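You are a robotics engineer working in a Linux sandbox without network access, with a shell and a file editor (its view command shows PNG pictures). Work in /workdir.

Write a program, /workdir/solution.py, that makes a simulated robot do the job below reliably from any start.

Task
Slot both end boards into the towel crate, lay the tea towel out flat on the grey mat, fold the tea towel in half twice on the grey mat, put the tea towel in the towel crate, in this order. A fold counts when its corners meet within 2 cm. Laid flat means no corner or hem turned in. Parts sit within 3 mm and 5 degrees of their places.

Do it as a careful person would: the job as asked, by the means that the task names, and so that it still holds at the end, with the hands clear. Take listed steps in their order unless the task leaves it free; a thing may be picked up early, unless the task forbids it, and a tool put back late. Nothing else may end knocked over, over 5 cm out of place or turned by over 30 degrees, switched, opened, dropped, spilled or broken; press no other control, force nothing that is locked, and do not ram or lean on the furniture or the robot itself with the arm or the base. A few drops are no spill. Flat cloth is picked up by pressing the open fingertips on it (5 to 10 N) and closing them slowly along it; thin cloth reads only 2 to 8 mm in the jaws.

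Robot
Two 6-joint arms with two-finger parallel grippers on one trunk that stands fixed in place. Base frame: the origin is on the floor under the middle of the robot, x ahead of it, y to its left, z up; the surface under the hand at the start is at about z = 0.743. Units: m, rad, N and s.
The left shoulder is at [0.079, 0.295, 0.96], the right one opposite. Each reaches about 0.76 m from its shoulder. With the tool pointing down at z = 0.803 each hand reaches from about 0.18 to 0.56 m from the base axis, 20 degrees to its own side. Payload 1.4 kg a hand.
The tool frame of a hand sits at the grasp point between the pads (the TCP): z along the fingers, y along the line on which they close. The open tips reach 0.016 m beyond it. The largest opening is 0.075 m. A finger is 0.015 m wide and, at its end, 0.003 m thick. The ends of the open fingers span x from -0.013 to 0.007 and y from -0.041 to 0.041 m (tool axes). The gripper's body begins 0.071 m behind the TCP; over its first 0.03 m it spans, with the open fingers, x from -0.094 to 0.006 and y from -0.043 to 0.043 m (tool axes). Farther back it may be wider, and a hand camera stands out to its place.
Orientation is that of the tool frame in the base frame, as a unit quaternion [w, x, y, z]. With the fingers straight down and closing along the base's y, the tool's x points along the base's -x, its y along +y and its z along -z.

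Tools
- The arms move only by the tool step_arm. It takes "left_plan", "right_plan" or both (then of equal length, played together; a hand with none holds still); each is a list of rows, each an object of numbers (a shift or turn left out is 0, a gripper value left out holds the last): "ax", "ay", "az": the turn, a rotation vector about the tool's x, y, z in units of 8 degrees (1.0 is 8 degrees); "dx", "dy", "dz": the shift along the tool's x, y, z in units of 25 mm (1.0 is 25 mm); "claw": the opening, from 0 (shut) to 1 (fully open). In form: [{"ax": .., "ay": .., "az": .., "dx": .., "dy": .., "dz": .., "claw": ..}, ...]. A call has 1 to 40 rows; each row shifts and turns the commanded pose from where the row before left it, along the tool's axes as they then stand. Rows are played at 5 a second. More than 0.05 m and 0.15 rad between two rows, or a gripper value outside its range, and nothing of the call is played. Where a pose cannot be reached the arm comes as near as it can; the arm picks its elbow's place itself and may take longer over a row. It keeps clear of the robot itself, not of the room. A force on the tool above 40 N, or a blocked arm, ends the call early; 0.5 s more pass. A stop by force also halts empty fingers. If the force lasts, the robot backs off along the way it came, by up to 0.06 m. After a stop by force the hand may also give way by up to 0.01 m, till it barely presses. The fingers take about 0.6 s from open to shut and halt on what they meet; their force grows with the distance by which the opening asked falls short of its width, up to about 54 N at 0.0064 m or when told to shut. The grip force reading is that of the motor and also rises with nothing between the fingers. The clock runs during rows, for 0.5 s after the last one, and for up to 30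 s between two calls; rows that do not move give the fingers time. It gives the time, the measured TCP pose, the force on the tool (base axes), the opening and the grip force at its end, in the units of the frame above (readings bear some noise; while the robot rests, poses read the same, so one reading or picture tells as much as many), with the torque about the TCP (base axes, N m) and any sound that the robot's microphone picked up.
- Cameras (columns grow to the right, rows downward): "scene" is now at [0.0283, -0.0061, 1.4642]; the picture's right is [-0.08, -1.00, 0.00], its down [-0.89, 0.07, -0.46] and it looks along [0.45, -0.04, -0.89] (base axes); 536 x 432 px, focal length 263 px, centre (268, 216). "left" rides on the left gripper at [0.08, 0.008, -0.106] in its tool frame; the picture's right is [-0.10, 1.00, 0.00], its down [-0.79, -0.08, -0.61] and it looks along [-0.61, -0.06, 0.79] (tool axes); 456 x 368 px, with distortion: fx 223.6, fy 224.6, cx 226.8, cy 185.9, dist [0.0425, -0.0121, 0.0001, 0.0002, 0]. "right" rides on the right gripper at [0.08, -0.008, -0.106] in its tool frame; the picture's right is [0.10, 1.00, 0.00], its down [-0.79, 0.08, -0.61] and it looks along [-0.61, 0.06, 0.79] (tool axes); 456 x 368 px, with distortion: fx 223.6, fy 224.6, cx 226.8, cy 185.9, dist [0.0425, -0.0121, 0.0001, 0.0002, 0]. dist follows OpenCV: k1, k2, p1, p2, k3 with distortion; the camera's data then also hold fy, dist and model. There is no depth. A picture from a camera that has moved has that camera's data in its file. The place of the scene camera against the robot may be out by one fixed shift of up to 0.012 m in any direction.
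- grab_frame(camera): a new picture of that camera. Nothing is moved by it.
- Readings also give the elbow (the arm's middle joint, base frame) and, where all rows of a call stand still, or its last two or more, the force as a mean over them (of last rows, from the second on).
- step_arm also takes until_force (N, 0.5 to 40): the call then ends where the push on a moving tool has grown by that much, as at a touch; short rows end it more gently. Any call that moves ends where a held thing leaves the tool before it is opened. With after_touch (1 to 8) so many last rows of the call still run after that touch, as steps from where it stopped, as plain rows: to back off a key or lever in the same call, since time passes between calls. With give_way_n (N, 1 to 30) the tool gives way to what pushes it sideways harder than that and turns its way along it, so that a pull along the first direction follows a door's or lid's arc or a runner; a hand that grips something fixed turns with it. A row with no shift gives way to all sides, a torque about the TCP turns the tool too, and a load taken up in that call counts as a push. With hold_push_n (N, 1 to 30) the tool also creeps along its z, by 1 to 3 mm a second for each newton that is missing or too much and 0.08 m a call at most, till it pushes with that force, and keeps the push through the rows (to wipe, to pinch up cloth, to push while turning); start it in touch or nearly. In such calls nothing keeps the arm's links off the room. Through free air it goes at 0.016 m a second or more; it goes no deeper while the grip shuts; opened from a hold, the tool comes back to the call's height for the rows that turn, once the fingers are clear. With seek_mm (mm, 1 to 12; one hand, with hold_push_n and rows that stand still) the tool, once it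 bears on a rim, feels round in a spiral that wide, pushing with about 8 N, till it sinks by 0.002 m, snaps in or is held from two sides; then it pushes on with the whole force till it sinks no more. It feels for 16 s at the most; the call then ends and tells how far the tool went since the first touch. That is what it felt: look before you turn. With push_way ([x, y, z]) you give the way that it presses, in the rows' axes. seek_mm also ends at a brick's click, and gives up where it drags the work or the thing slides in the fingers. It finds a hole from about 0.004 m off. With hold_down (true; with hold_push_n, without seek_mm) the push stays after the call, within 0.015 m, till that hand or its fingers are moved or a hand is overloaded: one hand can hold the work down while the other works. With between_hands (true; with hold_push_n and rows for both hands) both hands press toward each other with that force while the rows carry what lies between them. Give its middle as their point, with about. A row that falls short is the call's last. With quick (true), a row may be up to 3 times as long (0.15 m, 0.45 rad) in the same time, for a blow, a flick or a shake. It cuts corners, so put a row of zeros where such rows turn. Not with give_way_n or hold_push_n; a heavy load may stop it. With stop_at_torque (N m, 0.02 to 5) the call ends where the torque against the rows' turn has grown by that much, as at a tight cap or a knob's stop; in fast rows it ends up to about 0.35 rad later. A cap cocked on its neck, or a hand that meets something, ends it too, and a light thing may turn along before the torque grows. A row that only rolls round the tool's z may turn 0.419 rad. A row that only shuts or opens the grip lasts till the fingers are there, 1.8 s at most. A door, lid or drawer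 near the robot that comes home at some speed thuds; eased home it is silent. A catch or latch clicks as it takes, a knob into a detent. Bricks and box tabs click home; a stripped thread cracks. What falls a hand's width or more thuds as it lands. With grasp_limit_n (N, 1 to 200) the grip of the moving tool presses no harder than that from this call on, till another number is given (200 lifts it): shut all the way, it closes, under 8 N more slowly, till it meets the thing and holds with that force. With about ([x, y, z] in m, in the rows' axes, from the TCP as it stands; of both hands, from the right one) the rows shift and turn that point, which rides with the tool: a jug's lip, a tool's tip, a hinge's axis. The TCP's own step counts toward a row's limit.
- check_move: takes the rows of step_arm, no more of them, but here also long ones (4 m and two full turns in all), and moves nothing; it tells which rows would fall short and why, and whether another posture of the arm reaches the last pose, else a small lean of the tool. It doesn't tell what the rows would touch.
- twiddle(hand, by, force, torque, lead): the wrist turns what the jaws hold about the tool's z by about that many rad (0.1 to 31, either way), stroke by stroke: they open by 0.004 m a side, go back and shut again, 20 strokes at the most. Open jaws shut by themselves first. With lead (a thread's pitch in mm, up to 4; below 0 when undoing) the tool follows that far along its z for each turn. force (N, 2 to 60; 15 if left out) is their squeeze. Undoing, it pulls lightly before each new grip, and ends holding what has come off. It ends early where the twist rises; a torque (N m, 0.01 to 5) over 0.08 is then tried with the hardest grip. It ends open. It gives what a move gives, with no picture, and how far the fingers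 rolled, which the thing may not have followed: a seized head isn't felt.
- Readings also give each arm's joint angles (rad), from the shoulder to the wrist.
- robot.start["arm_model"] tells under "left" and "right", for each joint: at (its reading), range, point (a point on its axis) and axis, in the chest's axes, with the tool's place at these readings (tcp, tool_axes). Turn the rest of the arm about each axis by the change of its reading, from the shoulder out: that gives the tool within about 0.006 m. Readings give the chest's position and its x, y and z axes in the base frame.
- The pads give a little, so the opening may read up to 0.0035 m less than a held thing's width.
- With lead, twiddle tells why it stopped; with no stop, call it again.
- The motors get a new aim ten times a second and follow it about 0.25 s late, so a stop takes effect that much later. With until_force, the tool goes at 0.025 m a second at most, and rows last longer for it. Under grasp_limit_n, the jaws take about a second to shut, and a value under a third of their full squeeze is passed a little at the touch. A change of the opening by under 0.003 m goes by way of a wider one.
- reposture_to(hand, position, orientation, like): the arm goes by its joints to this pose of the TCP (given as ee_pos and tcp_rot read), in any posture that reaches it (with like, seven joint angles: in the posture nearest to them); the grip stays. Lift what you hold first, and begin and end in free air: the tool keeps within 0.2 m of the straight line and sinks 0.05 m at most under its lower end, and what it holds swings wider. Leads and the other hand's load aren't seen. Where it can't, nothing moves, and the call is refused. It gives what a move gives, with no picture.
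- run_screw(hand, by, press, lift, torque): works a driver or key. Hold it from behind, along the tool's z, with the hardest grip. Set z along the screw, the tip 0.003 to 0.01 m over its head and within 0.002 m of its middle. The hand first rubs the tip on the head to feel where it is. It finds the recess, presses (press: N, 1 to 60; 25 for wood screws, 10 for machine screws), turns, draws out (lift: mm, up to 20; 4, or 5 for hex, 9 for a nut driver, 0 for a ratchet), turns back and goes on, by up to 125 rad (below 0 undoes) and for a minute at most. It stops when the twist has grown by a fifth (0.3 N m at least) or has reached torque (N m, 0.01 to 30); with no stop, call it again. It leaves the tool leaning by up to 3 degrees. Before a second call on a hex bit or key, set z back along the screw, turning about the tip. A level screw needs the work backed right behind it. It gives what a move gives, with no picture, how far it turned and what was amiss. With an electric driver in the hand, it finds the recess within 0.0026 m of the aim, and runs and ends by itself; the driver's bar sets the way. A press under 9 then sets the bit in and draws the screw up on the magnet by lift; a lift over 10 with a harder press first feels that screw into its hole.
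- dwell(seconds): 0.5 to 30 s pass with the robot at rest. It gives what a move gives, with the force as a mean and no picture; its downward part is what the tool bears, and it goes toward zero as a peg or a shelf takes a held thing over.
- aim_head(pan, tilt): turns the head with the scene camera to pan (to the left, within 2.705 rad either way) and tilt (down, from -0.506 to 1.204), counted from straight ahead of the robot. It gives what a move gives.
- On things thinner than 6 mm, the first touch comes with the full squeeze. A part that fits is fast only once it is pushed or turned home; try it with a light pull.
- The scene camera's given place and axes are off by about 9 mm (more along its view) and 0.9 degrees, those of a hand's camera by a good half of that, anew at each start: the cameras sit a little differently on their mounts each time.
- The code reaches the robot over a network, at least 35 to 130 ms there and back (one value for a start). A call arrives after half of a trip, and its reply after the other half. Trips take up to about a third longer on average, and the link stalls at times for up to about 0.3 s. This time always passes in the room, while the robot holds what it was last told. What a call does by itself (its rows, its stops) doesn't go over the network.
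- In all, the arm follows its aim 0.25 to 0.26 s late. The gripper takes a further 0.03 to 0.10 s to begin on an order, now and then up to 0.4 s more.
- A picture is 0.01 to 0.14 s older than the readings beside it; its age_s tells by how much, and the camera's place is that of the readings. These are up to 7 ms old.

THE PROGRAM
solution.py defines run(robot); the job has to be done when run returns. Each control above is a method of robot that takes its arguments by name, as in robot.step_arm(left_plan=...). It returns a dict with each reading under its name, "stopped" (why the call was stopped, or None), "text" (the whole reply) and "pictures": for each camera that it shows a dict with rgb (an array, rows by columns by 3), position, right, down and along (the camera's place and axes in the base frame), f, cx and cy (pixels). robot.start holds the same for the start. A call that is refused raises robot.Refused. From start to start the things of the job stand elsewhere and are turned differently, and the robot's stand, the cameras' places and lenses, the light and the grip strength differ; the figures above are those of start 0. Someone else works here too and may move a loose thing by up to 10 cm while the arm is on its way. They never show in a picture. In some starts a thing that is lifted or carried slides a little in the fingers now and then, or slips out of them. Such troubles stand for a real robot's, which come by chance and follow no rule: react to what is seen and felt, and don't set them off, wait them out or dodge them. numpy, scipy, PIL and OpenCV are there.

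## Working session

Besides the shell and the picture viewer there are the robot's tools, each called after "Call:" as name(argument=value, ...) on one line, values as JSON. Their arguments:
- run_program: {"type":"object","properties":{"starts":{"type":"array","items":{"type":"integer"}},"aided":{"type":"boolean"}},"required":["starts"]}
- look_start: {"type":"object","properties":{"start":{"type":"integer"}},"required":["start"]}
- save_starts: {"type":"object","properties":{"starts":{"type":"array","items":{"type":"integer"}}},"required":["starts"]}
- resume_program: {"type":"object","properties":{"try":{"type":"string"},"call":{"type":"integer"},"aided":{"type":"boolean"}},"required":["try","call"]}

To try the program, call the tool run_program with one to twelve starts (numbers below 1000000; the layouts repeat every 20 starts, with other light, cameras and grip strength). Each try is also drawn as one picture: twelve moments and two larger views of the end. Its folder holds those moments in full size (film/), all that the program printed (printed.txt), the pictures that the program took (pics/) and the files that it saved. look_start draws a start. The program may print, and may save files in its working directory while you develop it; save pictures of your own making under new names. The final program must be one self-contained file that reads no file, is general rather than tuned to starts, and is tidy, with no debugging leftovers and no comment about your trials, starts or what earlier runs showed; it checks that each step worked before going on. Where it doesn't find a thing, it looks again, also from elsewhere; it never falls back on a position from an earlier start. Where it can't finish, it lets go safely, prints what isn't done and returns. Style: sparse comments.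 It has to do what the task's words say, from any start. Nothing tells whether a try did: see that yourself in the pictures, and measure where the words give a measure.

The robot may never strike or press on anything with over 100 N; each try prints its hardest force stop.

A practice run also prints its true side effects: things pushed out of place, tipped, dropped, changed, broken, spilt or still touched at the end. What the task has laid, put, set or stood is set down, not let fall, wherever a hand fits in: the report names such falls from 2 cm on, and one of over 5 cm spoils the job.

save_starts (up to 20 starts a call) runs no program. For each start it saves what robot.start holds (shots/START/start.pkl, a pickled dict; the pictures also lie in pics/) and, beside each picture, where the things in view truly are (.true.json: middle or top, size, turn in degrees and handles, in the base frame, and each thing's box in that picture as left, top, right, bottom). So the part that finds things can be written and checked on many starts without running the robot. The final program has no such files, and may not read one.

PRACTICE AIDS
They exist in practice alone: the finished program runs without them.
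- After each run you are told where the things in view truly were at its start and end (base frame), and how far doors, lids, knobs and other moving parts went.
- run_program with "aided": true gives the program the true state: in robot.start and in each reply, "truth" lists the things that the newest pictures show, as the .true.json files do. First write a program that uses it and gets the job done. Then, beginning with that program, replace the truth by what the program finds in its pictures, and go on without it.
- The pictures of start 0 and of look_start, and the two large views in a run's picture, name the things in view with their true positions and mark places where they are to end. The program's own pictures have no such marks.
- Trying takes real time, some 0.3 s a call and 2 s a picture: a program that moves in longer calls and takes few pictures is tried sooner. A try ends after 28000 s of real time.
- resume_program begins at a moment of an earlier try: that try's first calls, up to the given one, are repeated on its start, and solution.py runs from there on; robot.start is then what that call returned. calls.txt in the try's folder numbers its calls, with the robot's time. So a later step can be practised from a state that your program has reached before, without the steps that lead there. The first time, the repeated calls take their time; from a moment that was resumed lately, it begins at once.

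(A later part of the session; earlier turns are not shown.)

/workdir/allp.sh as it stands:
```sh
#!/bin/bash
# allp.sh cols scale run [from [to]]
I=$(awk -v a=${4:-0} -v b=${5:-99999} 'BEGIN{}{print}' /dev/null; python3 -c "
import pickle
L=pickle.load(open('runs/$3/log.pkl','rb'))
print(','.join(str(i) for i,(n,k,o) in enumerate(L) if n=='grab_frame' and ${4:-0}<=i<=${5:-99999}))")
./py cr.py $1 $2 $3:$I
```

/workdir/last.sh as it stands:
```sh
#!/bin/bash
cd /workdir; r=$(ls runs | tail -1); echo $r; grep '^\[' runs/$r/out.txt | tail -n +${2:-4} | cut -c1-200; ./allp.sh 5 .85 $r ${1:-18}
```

```bash
cd /workdir && ./last.sh 10 1
```

```text
037_start1
[8 503s] pinch {'left': ([469, 151], -10, 0.045, 0.0, 'c0:124', 0.0014), 'right': ([388, -246], 169, 0.045, 0.0, 'c2:113', 0.0022)}
[12 507s] taut 0.0125 0.4005
[14 509s] hanging [[552, 199, 777], [550, 194, 776], [693, -214, 809], [691, -204, 785]] 0.14
[18 512s] skimmed [[458, 170, 754], [469, 171, 749], [592, -244, 746], [595, -237, 744]] 0.32
[21 514s] laid [[389, 149, 751], [393, 145, 750], [523, -269, 746], [533, -261, 744]] 0.5
[30 534s] pinch {'right': ([451, -225], 106, 0.07, 0.0, 'c2:67', 0.0031)}
[32 535s] scooped 421 0
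[33 540s] goal [353, 80, 743] [353, 79, 766] 4
[36 542s] release [[390, 147, 754], [396, 141, 749], [410, 97, 764], [417, 95, 764]] 0.25
[38 543s] release [[390, 147, 754], [396, 141, 750], [399, 133, 767], [403, 125, 769]] 0.26
[40 545s] release [[390, 147, 754], [397, 141, 750], [387, 150, 762], [403, 135, 761]] 0.26
[42 547s] release [[390, 147, 754], [397, 141, 749], [385, 153, 757], [403, 136, 759]] 0.26
[48 563s] pinch {'right': ([393, -13], 106, 0.07, 0.0, 'c3:201', 0.0051)}
[50 564s] scooped 420 0
[52 568s] lifted [[467, 81, 899], [477, 66, 910], [464, 90, 896], [470, 92, 932]] 0.07
[55 574s] hanging [[646, -531, 889], [628, -540, 899], [656, -532, 890], [646, -547, 925]] 0.09
```

View /workdir/tmp/v.png

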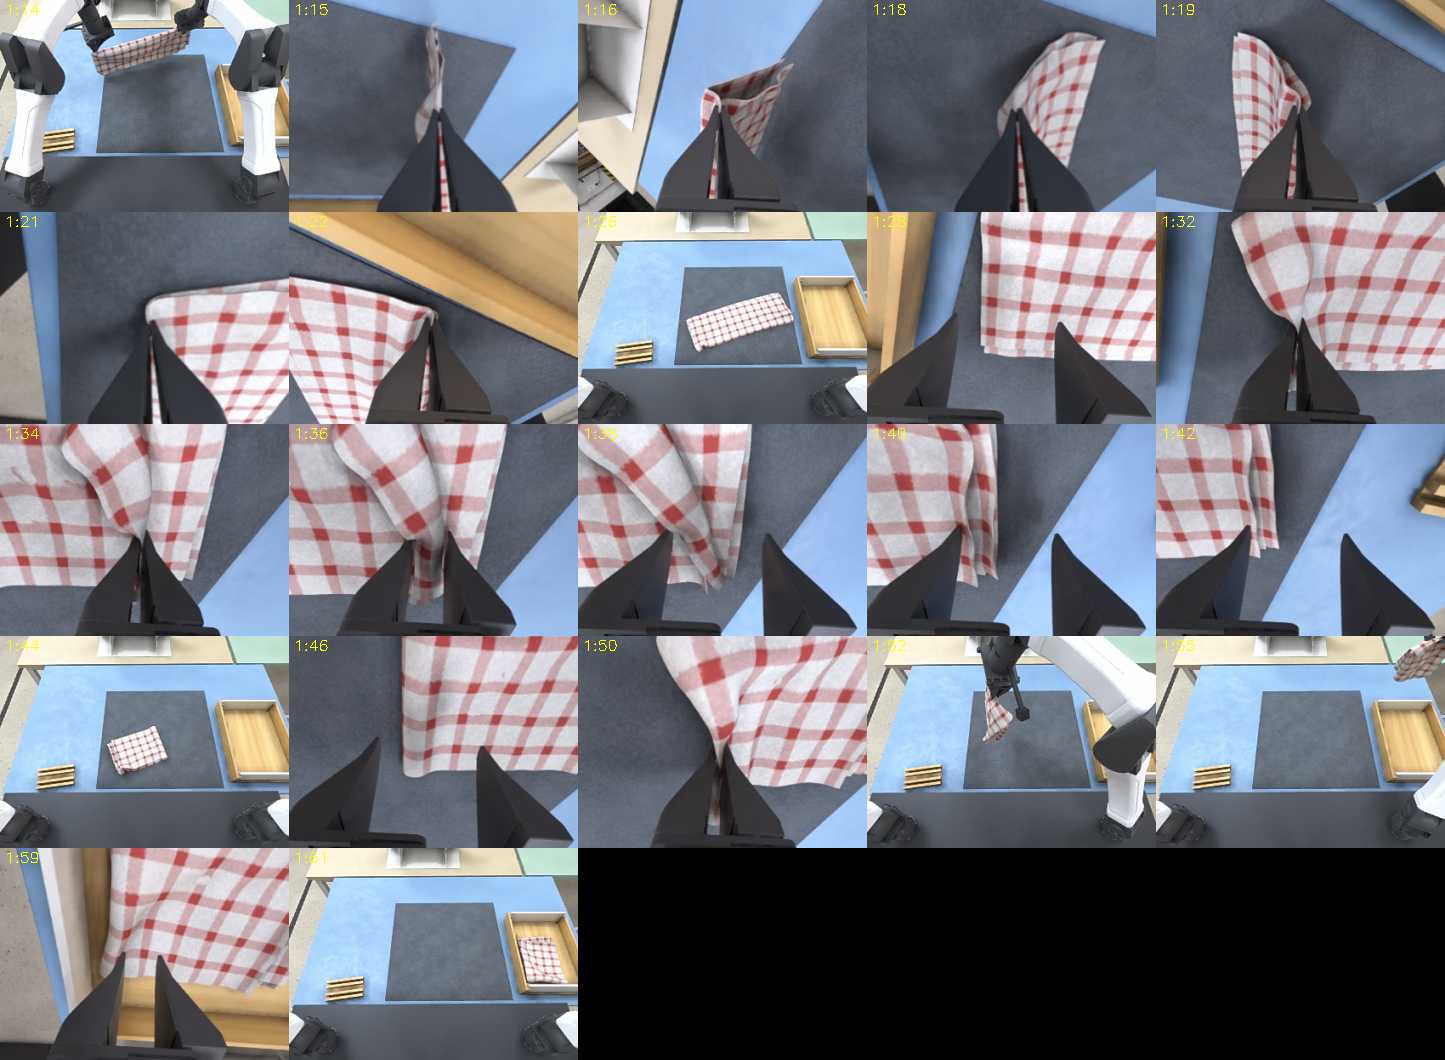

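```bash
cd /workdir && ls && wc -l src/*.py && cat src/f_cloth.py
```

```text
allp.sh
build.py
calls.py
cr.py
ed.py
fake.py
last.sh
lib.py
mk
mkall
mkres
pics
py
replay.py
runs
sh.py
shots
solution.py
src
start0
tc.sh
tipcr.py
tmp
tools.py
viz.py
   264 src/a_core.py
   197 src/b_motion.py
   165 src/c_edges.py
   310 src/d_world.py
   300 src/e_boards.py
   100 src/e_outline.py
   339 src/f_cloth.py
   199 src/g_spread.py
    70 src/h_fold.py
    61 src/z_dev.py
  2005 total


# ---------------------------------------------------------------- handling cloth

PINCH = np.array([0.0, 0.0, TIP])
V = dict(width=0.04, margin=0.012, inset=0.012, kind=0, push=11.0, sweep=0.03, edge=0.006, tilt=0.12, hover=0.003, splay=0.9, scoop=0.062, lead=0.56, held=0.008, apex=0.85, slant=0.35, rim=0.014, taut=0.006, plough=0.003, sides=(-1, 1), skim=0.07, drag=0.04, nip=0.028, over=1, crease=0.045, shake=0, order=0, press=6)


def tips_at(point, rotation):
    return pose(point - rotation @ PINCH, rotation)


def laying(way, depth, skim=0.1, drag=0.0):
    """The offsets by which cloth that hangs that deep is laid along way. Its hem skims the ground first, so that it trails."""
    touch = depth - 0.035
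    stops = [(drag + touch + 0.01 + skim, depth + 0.025), (drag + touch + 0.01, touch), (drag + 0.02, 0.025), (0.0, 0.018)]
    return [UP * rise - way * back for a, b in zip(stops, stops[1:]) for back, rise in np.linspace(a, b, 4)]


def conveying(holds, middle, across):
    """The holds, moved together so that the line between their marks gets that middle and that heading toward the left hand."""
    left, right = (at(holds[hand].mark.point, 0) for hand in HANDS)
    motion = pose(at(middle, 0), turn(UP * wrap(across - heading(left - right)))) @ pose(-(left + right) / 2)
    return {hand: hold.moved(motion) for hand, hold in holds.items()}


class Hold:
    """A pinch that ends at point: one finger comes in along inward, or both evenly. It is aimed by mark, a point of the rim."""

    push = 11.0

    def __init__(self, point, inward, width, mark=None, cost=0.0, even=False):
        self.point, self.inward, self.width, self.mark, self.cost = at(point, MAT_Z), inward, width, mark, cost
        self.even, self.sides, self.rotation, self.balls = even, (-1, 1), None, None

    def moved(self, motion):
        hold = Hold(self.point, motion[:3, :3] @ self.inward, self.width, even=self.even)
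        hold.point, hold.rotation, hold.sides = apply(motion, self.point), motion[:3, :3] @ self.rotation, self.sides
        return hold

    def tilted(self, angle):
        return turn(angle * np.cross(self.inward, UP)) @ self.rotation

    def tilt(self, opened):
        return 0.0

    def awkward(self, outward, lean):
        return (lean - 0.1) ** 2

    def pose(self, opened=1.0, rise=0.0, outward=0.0):
        rotation = self.tilted(self.tilt(opened))
        lift = rise + np.abs(rotation[2, :2]) @ (0.007, opened * self.width / 2)
        return tips_at(self.point - self.inward * (outward + (0 if self.even else opened * self.width / 2)) + UP * lift, rotation)


class Scoop(Hold):
    """A pinch of all layers at an edge: the outer finger slides in on the ground, and the hand tilts to keep it there."""

    push = 7.0

    def __init__(self, mark):
        super().__init__(mark.point + V['scoop'] * mark.inward, mark.inward, V['scoop'] + 0.008, mark)

    def tilt(self, opened):
        return min(V['hover'] / (opened * self.width + 1e-6), V['tilt'])

    def awkward(self, outward, lean):
        return 5 * lean ** 2 + 4 * max(self.inward @ outward - 0.3, 0)


class Nip(Hold):
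    """A pinch round a crease."""

    def __init__(self, mark):
        super().__init__(mark.point + V['nip'] * mark.inward, mark.inward, V['nip'] + 0.008, mark)

    def tilt(self, opened):
        return 0.02


class Hands:
    """What the two hands can do with cloth."""

    def __init__(self, world):
        self.world, self.body = world, world.body

    def tip(self, hand):
        return apply(self.body.tool(hand), PINCH)

    def holds(self, hand):
        return EMPTY < self.body.width(hand) < 0.025

    def outline(self):
        return Outline(Chart(self.world.overview(), CLOTH_Z, self.world.frames["table"][:3, 3] - (0.04, 0, 0), (0.78, 1.2), 0.002))

    def close_up(self, hand, point):
        return Outline(Chart(self.world.peek(hand), CLOTH_Z, point, 0.22, 0.001))

    def eased(self, hand, tool):
        """A pose with the fingertips where they are, turned and leaned till the arm can take it."""
        point = apply(tool, PINCH)
        roll = wrap(heading(-tool[:3, 0]) - self.body.arms[hand].bearing(point))
        for limit in (2.1, 1.9, 1.7, 1.4):
            turned = tips_at(point, turn(UP * (np.clip(roll, -limit, limit) - roll)) @ tool[:3, :3])
            if abs(self.body.arms[hand].joints(turned)[5]) < 1.9:
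                break
        return self.body.in_reach(hand, turned, PINCH)

    def spaced(self, tools):
        """Reachable poses with the fingertips where they are, the hands leaning apart as far as they must."""
        options, points = [], {hand: apply(tool, PINCH) for hand, tool in tools.items()}
        for lean in np.arange(0, min(1.0, 0.01 + 6 * min(max(point[2] - MAT_Z, 0) for point in points.values())), 0.12):
            poses = {}
            for hand, point in points.items():
                swing = np.cross(unit(points.get(OTHER[hand], point) - point), UP)
                poses[hand] = self.eased(hand, tips_at(point, turn(lean * swing) @ tools[hand][:3, :3]))
            options.append((self.body.between_arms({hand: [tool] for hand, tool in poses.items()}), poses))
            if len(tools) < 2 or options[-1][0] > 0.022:
                break
        return max(options, key=lambda option: option[0])[1]

    def paths(self, stops):
        stops = [self.spaced(tools) for tools in stops]
        return {hand: [tools[hand] for tools in stops] for hand in stops[0]}

    def posed(self, hand, holds):
        """The ways in which the hand can take these holds."""
        arm, drift, able = self.body.arms[hand], self.body.drift[hand], []
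        for hold, side, lean in itertools.product(holds, (-1, 1), np.radians(range(-20, 41, 5))):
            option = copy.copy(hold)
            option.sides, option.rotation = (side,), downward(heading(hold.inward) + side * np.pi / 2, lean)
            if side not in hold.sides or arm.room(option.pose()) < 0:
                continue
            told = drift.told(option.pose())
            reach = min(arm.room(shifted(told, UP * 0.04)), arm.room(drift.told(option.pose(0, 0.02))))
            if reach < 0.04:
                continue
            room = min(arm.off_trunk(shifted(told, -UP * 0.015), hold.width), self.world.off_things(option.pose(), hold.width))
            if room > 0.004:
                option.balls = arm.balls(option.pose(0.5), hold.width)
                option.cost += 30 * max(0.02 - room, 0) + 2 * max(0.15 - reach, 0) + 0.03 * arm.joints(told)[5] ** 2
                option.cost += hold.awkward(level(arm.bearing(hold.point)), lean)
                able.append(option)
        return able

    def choose(self, holds):
        """The cheapest hold for each hand that keeps the arms apart, and the cost; None if there is none."""
        able = {hand: options if options and options[0].balls is not None else self.posed(hand, options) for hand, options in holds.items()}
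        if not all(able.values()):
            return None, np.inf
        balls = [np.array([hold.balls for hold in able[hand]] if hand in able else
                          [self.body.arms[hand].balls(self.body.tool(hand), self.body.width(hand))]) for hand in HANDS]
        left, right = (np.array([hold.cost for hold in able[hand]] if hand in able else [0.0]) for hand in HANDS)
        room = apart(balls[0][:, None], balls[1][None])
        cost = np.where(room > 0.012, left[:, None] + right[None] + 30 * np.maximum(0.03 - room, 0), np.inf)
        best = dict(zip(HANDS, np.unravel_index(cost.argmin(), cost.shape)))
        return ({hand: able[hand][best[hand]] for hand in able} if np.isfinite(cost.min()) else None), cost.min()

    def chosen(self, holds):
        holds, _ = self.choose(holds)
        if holds is None:
            raise Failed("the towel is out of reach")
        return holds

    def aim(self, hand, hold):
        """Sets a hold right by a look from close by."""
        outline, mark = self.close_up(hand, hold.point), hold.mark
        corners = [corner for corner in outline.corners if norm(corner.point - mark.point) < 0.025 and corner.inward @ mark.inward > 0.8]
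        if mark.quality > 0 and corners:
            shift = corners[0].point - mark.point
        elif outline.clear[tuple(np.int32(outline.chart.cell(mark.point)))]:
            shift = mark.inward * max((outline.edge(mark.point, mark.inward, 0.03).point - mark.point) @ mark.inward, -0.012)
        else:
            shift = np.zeros(3)
        hold.point, hold.mark = hold.point + shift, Corner(mark.point + shift, mark.inward, mark.quality)

    def approach(self, holds):
        """Brings the fingertips just over their holds; returns by how much each hand's command must be set off."""
        body = self.body
        above = self.spaced({hand: hold.pose(rise=0.05) for hand, hold in holds.items()})
        if all(gap(body.tool(hand), above[hand])[0] < 0.07 and gap(body.tool(hand), above[hand])[1] < 0.4 for hand in holds):
            body.follow({hand: [tool] for hand, tool in above.items()}, width=OPENING)
        else:
            body.travel(above, width=OPENING)
        for hand, hold in holds.items():
            self.aim(hand, hold)
        body.follow({hand: [hold.pose(rise=0.02)] for hand, hold in holds.items()}, 0.07, width={hand: hold.width for hand, hold in holds.items()})
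        return {hand: -0.7 * body.astray(hand) for hand in holds}

    def pinch(self, holds, tries=3):
        """Presses the open fingertips on the cloth, shuts them and lifts a little; a hand that gets none tries wider."""
        body, tracks = self.body, {}
        for hand, offset in self.approach(holds).items():
            hold, sink = holds[hand], body.sink(hand, holds[hand].push)
            steps = [(1, rise) for rise in (0.008, 0, -sink / 2, -sink, -sink, -sink)]
            steps += [(share, -sink) for share in (*np.linspace(1, 0, 11)[1:], 0)] + [(0, rise) for rise in (-sink / 2, 0.005, 0.02)]
            tracks[hand] = [(shifted(hold.pose(share, rise), offset), share * hold.width) for share, rise in steps]
        body.step(tracks)
        note('pinch', {h: (mm(v.point[:2]), round(np.degrees(heading(v.inward))), round(v.width, 3), round(float(v.mark.quality), 2), nearest_corner(self.world, v.mark.point), body.width(h)) for h, v in holds.items()})
        missed = {hand: hold for hand, hold in holds.items() if body.width(hand) < 0.0013}
        if missed and tries > 1:
            body.jaws(dict.fromkeys(missed, 0.04))
            for hold in missed.values():
                wider = min(0.012, OPENING - hold.width)
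                hold.point = hold.point + hold.inward * wider * (not hold.even) + hold.mark.inward * 0.003
                hold.width += wider
            self.pinch(missed, tries - 1)
        self.check(holds)

    def scoop(self, hand, hold):
        """Takes up all layers at an edge: where one stays on the ground, the rest is put back and it is tried again."""
        body = self.body
        for _ in range(4):
            self.pinch({hand: hold})
            body.move(hand, self.eased(hand, hold.pose(0, 0.035, 0.008)), speed=0.08)
            outline = self.close_up(hand, hold.mark.point)
            offsets = (outline.chart.points - hold.mark.point) @ np.array([hold.inward, np.cross(UP, hold.inward)]).T
            place = (np.abs(offsets - (0.009, 0)) < (0.007, 0.015)).all(-1) & outline.chart.seen
            note('scooped', place.sum(), (place & outline.mask).sum())
            if (place & outline.mask).sum() < 0.3 * place.sum():
                return
            body.step({hand: [(hold.pose(*step), step[0] * hold.width) for step in
                              ((0, 0.03, 0.012), (0, 0.01, 0.02), (0, 0.004, 0.025), (0.4, 0.004, 0.025), (0.4, 0.004, 0.035), (0.4, 0.03, 0.035))]})
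        raise Failed("a layer of the towel stays behind")

    def check(self, hands):
        for hand in hands:
            if not self.holds(hand):
                raise Failed(f"the {hand} hand holds no cloth")

    def carry(self, lines, rotations, speed=0.18):
        """Leads the fingertips through lists of points while the hands turn evenly to their rotations."""
        body, stops = self.body, list(zip(*lines.values()))
        turns = {hand: (body.aim(hand), pose((0, 0, 0), rotations[hand])) for hand in lines}
        body.follow(self.paths([{hand: tips_at(np.array(point), blend(*turns[hand], count / len(stops))[:3, :3]) for hand, point in zip(lines, points)}
                                for count, points in enumerate(stops, 1)]), speed=speed)
        self.check(lines)

    def span(self):
        return norm(self.tip("left") - self.tip("right"))

    def swing(self, ends, rotations, speed=0.18):
        """Carries cloth to these points, rising before it travels, without stretching it between the hands."""
        starts = {hand: self.tip(hand) for hand in ends}
        first, last = (sum(points.values()) / len(points) for points in (starts, ends))
        lines = {}
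        for hand in ends:
            a, b = starts[hand] - first, ends[hand] - last
            lines[hand] = [first + (last - first) * share ** np.array([1.5, 1.5, 1])
                           + np.interp(share, (0, 1), (norm(a), norm(b))) * level(heading(a) + share * wrap(heading(b) - heading(a)))
                           for share in np.linspace(0, 1, 8)[1:]]
        self.carry(lines, rotations, speed)

    def strain(self, goals, line):
        """How hard it is for the arms to lay cloth along a line."""
        body = self.body
        try:
            paths = self.paths([{hand: tips_at(goal.point + offset, goal.rotation) for hand, goal in goals.items()}
                                for offset in (line[0], line[4], -0.03 * unit(at(line[0], 0)))])
        except Failed:
            return np.inf
        room = min(body.clearance(paths), *(self.world.off_things(path[-1], 0.025) for path in paths.values()))
        leans = np.max([[gap(tool, goals[hand].pose())[1] for tool in path] for hand, path in paths.items()], axis=0)
        return leans ** 2 @ (0.4, 0.4, 1.0) + 40 * max(0.014 - room, 0) + 5 * (room < 0.004)

    def lay(self, goals, line, dev=False):
        rotations = {hand: goal.rotation for hand, goal in goals.items()}
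        self.swing({hand: goal.point + line[0] + UP * 0.02 for hand, goal in goals.items()}, rotations)
        dev_look(self.world, 'hanging')
        if dev: self.body.look('left'), self.body.look('right')
        self.carry({hand: goal.point + line for hand, goal in goals.items()}, rotations, 0.12)

    def tauten(self, step=0.012):
        """Draws the hands apart till the cloth between them is taut; returns its span."""
        body, way = self.body, unit(self.tip("left") - self.tip("right"))
        for _ in range(20):
            body.step({hand: [(shifted(body.aim(hand), SIDE[hand] * step * way), None)] for hand in HANDS})
            self.check(HANDS)
            lag = (body.astray("right") - body.astray("left")) @ way
            if lag > 0.011 or self.span() > norm(TOWEL):
                break
        body.step({hand: [(shifted(body.aim(hand), -SIDE[hand] * (lag / 2 + 0.004) * way), None)] for hand in HANDS})
        note('taut', lag, self.span())
        return self.span()

    def rise(self, hands, by=0.06):
        body = self.body
        body.follow(self.paths([{hand: shifted(body.aim(hand), UP * by) for hand in hands}]), speed=0.12)

    def let_go(self, hands):
        self.body.jaws(dict.fromkeys(hands, 0.045))
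        self.rise(hands)

    def unpinch(self, holds):
        """Sets pinched corners down and draws their pleats out again."""
        tracks = {}
        for hand, hold in holds.items():
            low = -self.body.sink(hand, V['press'])
            steps = [(0, 0.01, -0.006), (0, 0.003, -0.014), (0, low / 2, -0.016), (0, low, -0.016), (0, low, -0.016)]
            steps += [(share, low, -0.016) for share in np.linspace(0, 1, 6)[1:]]
            steps += [(1, low, outward) for outward in (-0.008, 0, 0.008, 0.016, 0.016)] + [(1, 0.005, 0.016), (1, 0.02, 0.016)]
            tracks[hand] = [(hold.pose(*step), step[0] * hold.width) for step in steps]
        self.body.step(tracks)
        self.rise(holds, 0.045)

    def leave_crease(self, holds, way, sweep, pile=0.0):
        """Sets a pinched crease down and tips it over along way."""
        steps = [(0.008, 0, None), (0.004, 0, None), (0.004, 0, 0.012), (0.004, 0, 0.024), (0.006, 0, 0.024)]
        steps += [(0.009, sweep * share, None) for share in (0.33, 0.67, 1, 1)] + [(0.03, sweep, None)]
        self.body.step({hand: [(self.eased(hand, shifted(hold.pose(0, rise + pile), way * on)), width) for rise, on, width in steps]
                        for hand, hold in holds.items()})
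        self.rise(holds, 0.045)

    def unroll(self, holds, pile):
        """Sets turned-over hems down on their goals and ploughs their pleats open with the rear finger."""
        body, tracks = self.body, {}
        for hand, hold in holds.items():
            rear = -np.sign(hold.rotation[:, 1] @ hold.inward) * np.array([0, 0.5, 0])
            depth = norm(hold.point - hold.mark.point)
            steps = [(0.004, 0, 0), (0, 0, 0), (0, 0, 0.012), (0, 0, 0.024), (0.001, 0, 0.048), (V['plough'], 0, 0.07), (V['plough'], 0, 0.07), (V['plough'], 0, 0.07)]
            steps += [(V['plough'], on, 0.07) for on in (*np.linspace(0.005, depth - 0.01, 9), depth - 0.01)] + [(0.025, depth - 0.01, 0.07), (0.05, depth - 0.03, 0.07)]
            tracks[hand] = []
            for rise, on, width in steps:
                finger = PINCH + rear * width
                tool = pose(hold.goal + UP * (pile + rise) + on * hold.inward - hold.rotation @ finger, hold.rotation)
                tracks[hand].append((shifted(body.in_reach(hand, tool, finger), -0.7 * body.astray(hand)), width))
        for a, b in ((0, 4), (4, 8), (8, 13), (13, 20)):
            body.step({hand: track[a:b] for hand, track in tracks.items()})
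            [body.look(hand) for hand in holds]; dev_look(self.world, 'release', None)

    def stroke(self, holds, shifts):
        """Presses the fingertips on the cloth and draws it along the ground."""
        tracks = {}
        for hand, offset in self.approach(holds).items():
            low = -self.body.sink(hand, V['press'])
            steps = [(0.008, 0), (0, 0), (low, 0), (low, 0), *((low, share) for share in (0, 0.25, 0.5, 0.75, 1, 1)), (0.005, 1), (0.02, 1)]
            tracks[hand] = [(shifted(holds[hand].pose(1, rise), offset + share * shifts[hand]), None) for rise, share in steps]
        self.body.step(tracks)
        self.rise(holds, 0.045)
```

```bash
cd /workdir && cat src/h_fold.py && cat tmp/x9.py
```

```text
# ---------------------------------------------------------------- folding and stowing

def on_side(sheet, side, share=0.5):
    """The point of the rim at that share of a side."""
    a, b = (corner.point for corner in side)
    inward = np.cross(UP, unit(b - a))
    return sheet.outline.edge(a + share * (b - a), inward * np.sign(inward @ (sheet.centre - a)))


class Folder:
    """Folds the towel lengthwise, turns one end of the strip over onto the other and stows the bundle."""

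    def __init__(self, hands):
        self.hands, self.world, self.body = hands, hands.world, hands.body

    def fold(self, sheet):
        """Lifts the open towel by its middle line, so that its halves hang together, and lays it down."""
        hands, way = self.hands, -level(V['slant'])
        marks = sorted((on_side(sheet, side) for side in sheet.sides[1::2]), key=lambda mark: -mark.point[1])
        holds = hands.chosen({hand: [Hold(mark.point + V['rim'] * mark.inward, np.cross(UP, mark.inward), V['crease'], mark, even=True)]
                              for hand, mark in zip(HANDS, marks)})
        hands.pinch(holds)
        hands.rise(HANDS, 0.025)
        if V['taut']:
            hands.tauten(0.005)
        middle, span = self.world.frames["mat"][:3, 3] + way * 0.125, hands.span()
        goals = conveying(holds, middle, heading(way) - np.pi / 2)
        for hand, goal in goals.items():
            goal.point = at(middle + SIDE[hand] * (span + V['taut']) / 2 * np.cross(way, UP), MAT_Z)
        stops = [(0.3, 0.16), (0.28, 0.145), (0.13, 0.11), (0.03, 0.025), (0.0, 0.018)]
        line = [UP * rise - way * back for a, b in zip(stops, stops[1:]) for back, rise in np.linspace(a, b, 4)]
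        hands.lay(goals, line[:8], True)
        dev_look(self.world, 'skimmed', 'left'), self.body.look('right')
        hands.carry({hand: goal.point + line[8:] for hand, goal in goals.items()}, {hand: goal.rotation for hand, goal in goals.items()}, 0.12)
        dev_look(self.world, 'laid', 'left'), self.body.look('right')
        hands.leave_crease(goals, way, V['sweep'])

    def fold_again(self, sheet):
        """Brings one end of the strip onto the other."""
        hands, body = self.hands, self.body
        start, end = sorted((on_side(sheet, sorted(side, key=lambda corner: corner.point[0]), V['lead']) for side in sheet.sides[1::2]),
                            key=lambda mark: mark.point[1])
        hold = hands.chosen({"right": [Scoop(start)]})["right"]
        hands.scoop("right", hold)
        hold.goal = at(end.point + end.inward * (V['scoop'] - V['held']), MAT_Z)
        height = V['apex'] * norm(hold.goal - hold.point) / 2
        line = [hold.point + share * (hold.goal - hold.point) + UP * (0.02 + height * (1 - abs(2 * share - 1))) for share in np.linspace(0.125, 1, 15)]
        hands.carry({"right": line}, {"right": hold.rotation}, 0.09)
        note('goal', mm(hold.goal), mm(hands.tip('right')), round(np.degrees(np.arccos(-body.tool('right')[2, 2]))))
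        body.look('right')
        hands.unroll({"right": hold}, 0.008)

    def stow(self, sheet):
        hands, crate = self.hands, self.world.frames["crate"]
        crease = min((on_side(sheet, side) for side in sheet.sides[1::2]), key=lambda mark: mark.point[1])
        holds = hands.chosen({"right": [Scoop(crease)]})
        hands.scoop("right", holds["right"])
        hold, depth = holds["right"], TOWEL[0] / 2 - 0.02
        way = -crate[:3, 0] * np.sign(crate[0, 0])
        goal = Hold((0, 0), -way, hold.width)
        goal.point, goal.rotation = at(crate[:3, 3] + way * 0.105, TABLE_Z + PLANK), downward(heading(way) + np.pi / 2)
        hands.swing({"right": hold.point + UP * (depth + 0.11) + hold.inward * depth / 3}, {"right": hold.rotation}, 0.12)
        dev_look(self.world, 'lifted')
        hands.swing({"right": at(crate[:3, 3], MAT_Z + depth + 0.11)}, {"right": goal.rotation}, 0.15)
        stops = [(0.32, depth + 0.09), (0.31, depth + 0.02), (0.24, depth), (0.13, 0.1), (0.02, 0.03), (0, 0.02)]
        line = [UP * rise - way * back for back, rise in stops] if V['over'] else laying(way, depth, 0.04)
        hands.lay({"right": goal}, line)
        hands.leave_crease({"right": goal}, way, 0)

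def run(robot):
    import os
    b,w=resumed(robot); H=Hands(w); F=Folder(H); rng=np.random.default_rng(list(os.urandom(4))); pick=lambda *a:float(rng.choice(a))
    def sheet(t):
        b.park(); sh=Sheet(H.outline()); c=towel_truth(w)[0]; u=unit(sh.corners[1].point-sh.corners[0].point); v=np.cross(UP,u); m=c.mean(0)-sh.centre
        print('!',SPY.n,t,'%.2f'%sh.share,mm(sh.lengths.T.ravel()),mm((c-c.mean(0))@np.array([u*np.sign(u@m),v*np.sign(v@m),UP]).T),'spread',mm(max(norm(p-q) for p in c for q in c))); return sh
    sh=sheet('start')
    F.fold(sh); sh=sheet('FOLD1')
    F.fold_again(sh); sh=sheet('FOLD2')
    c=towel_truth(w)[0]
    if max(norm(p-q) for p in c for q in c)<.04: F.stow(sh); w.peek('right'); sheet('STOWED')
```

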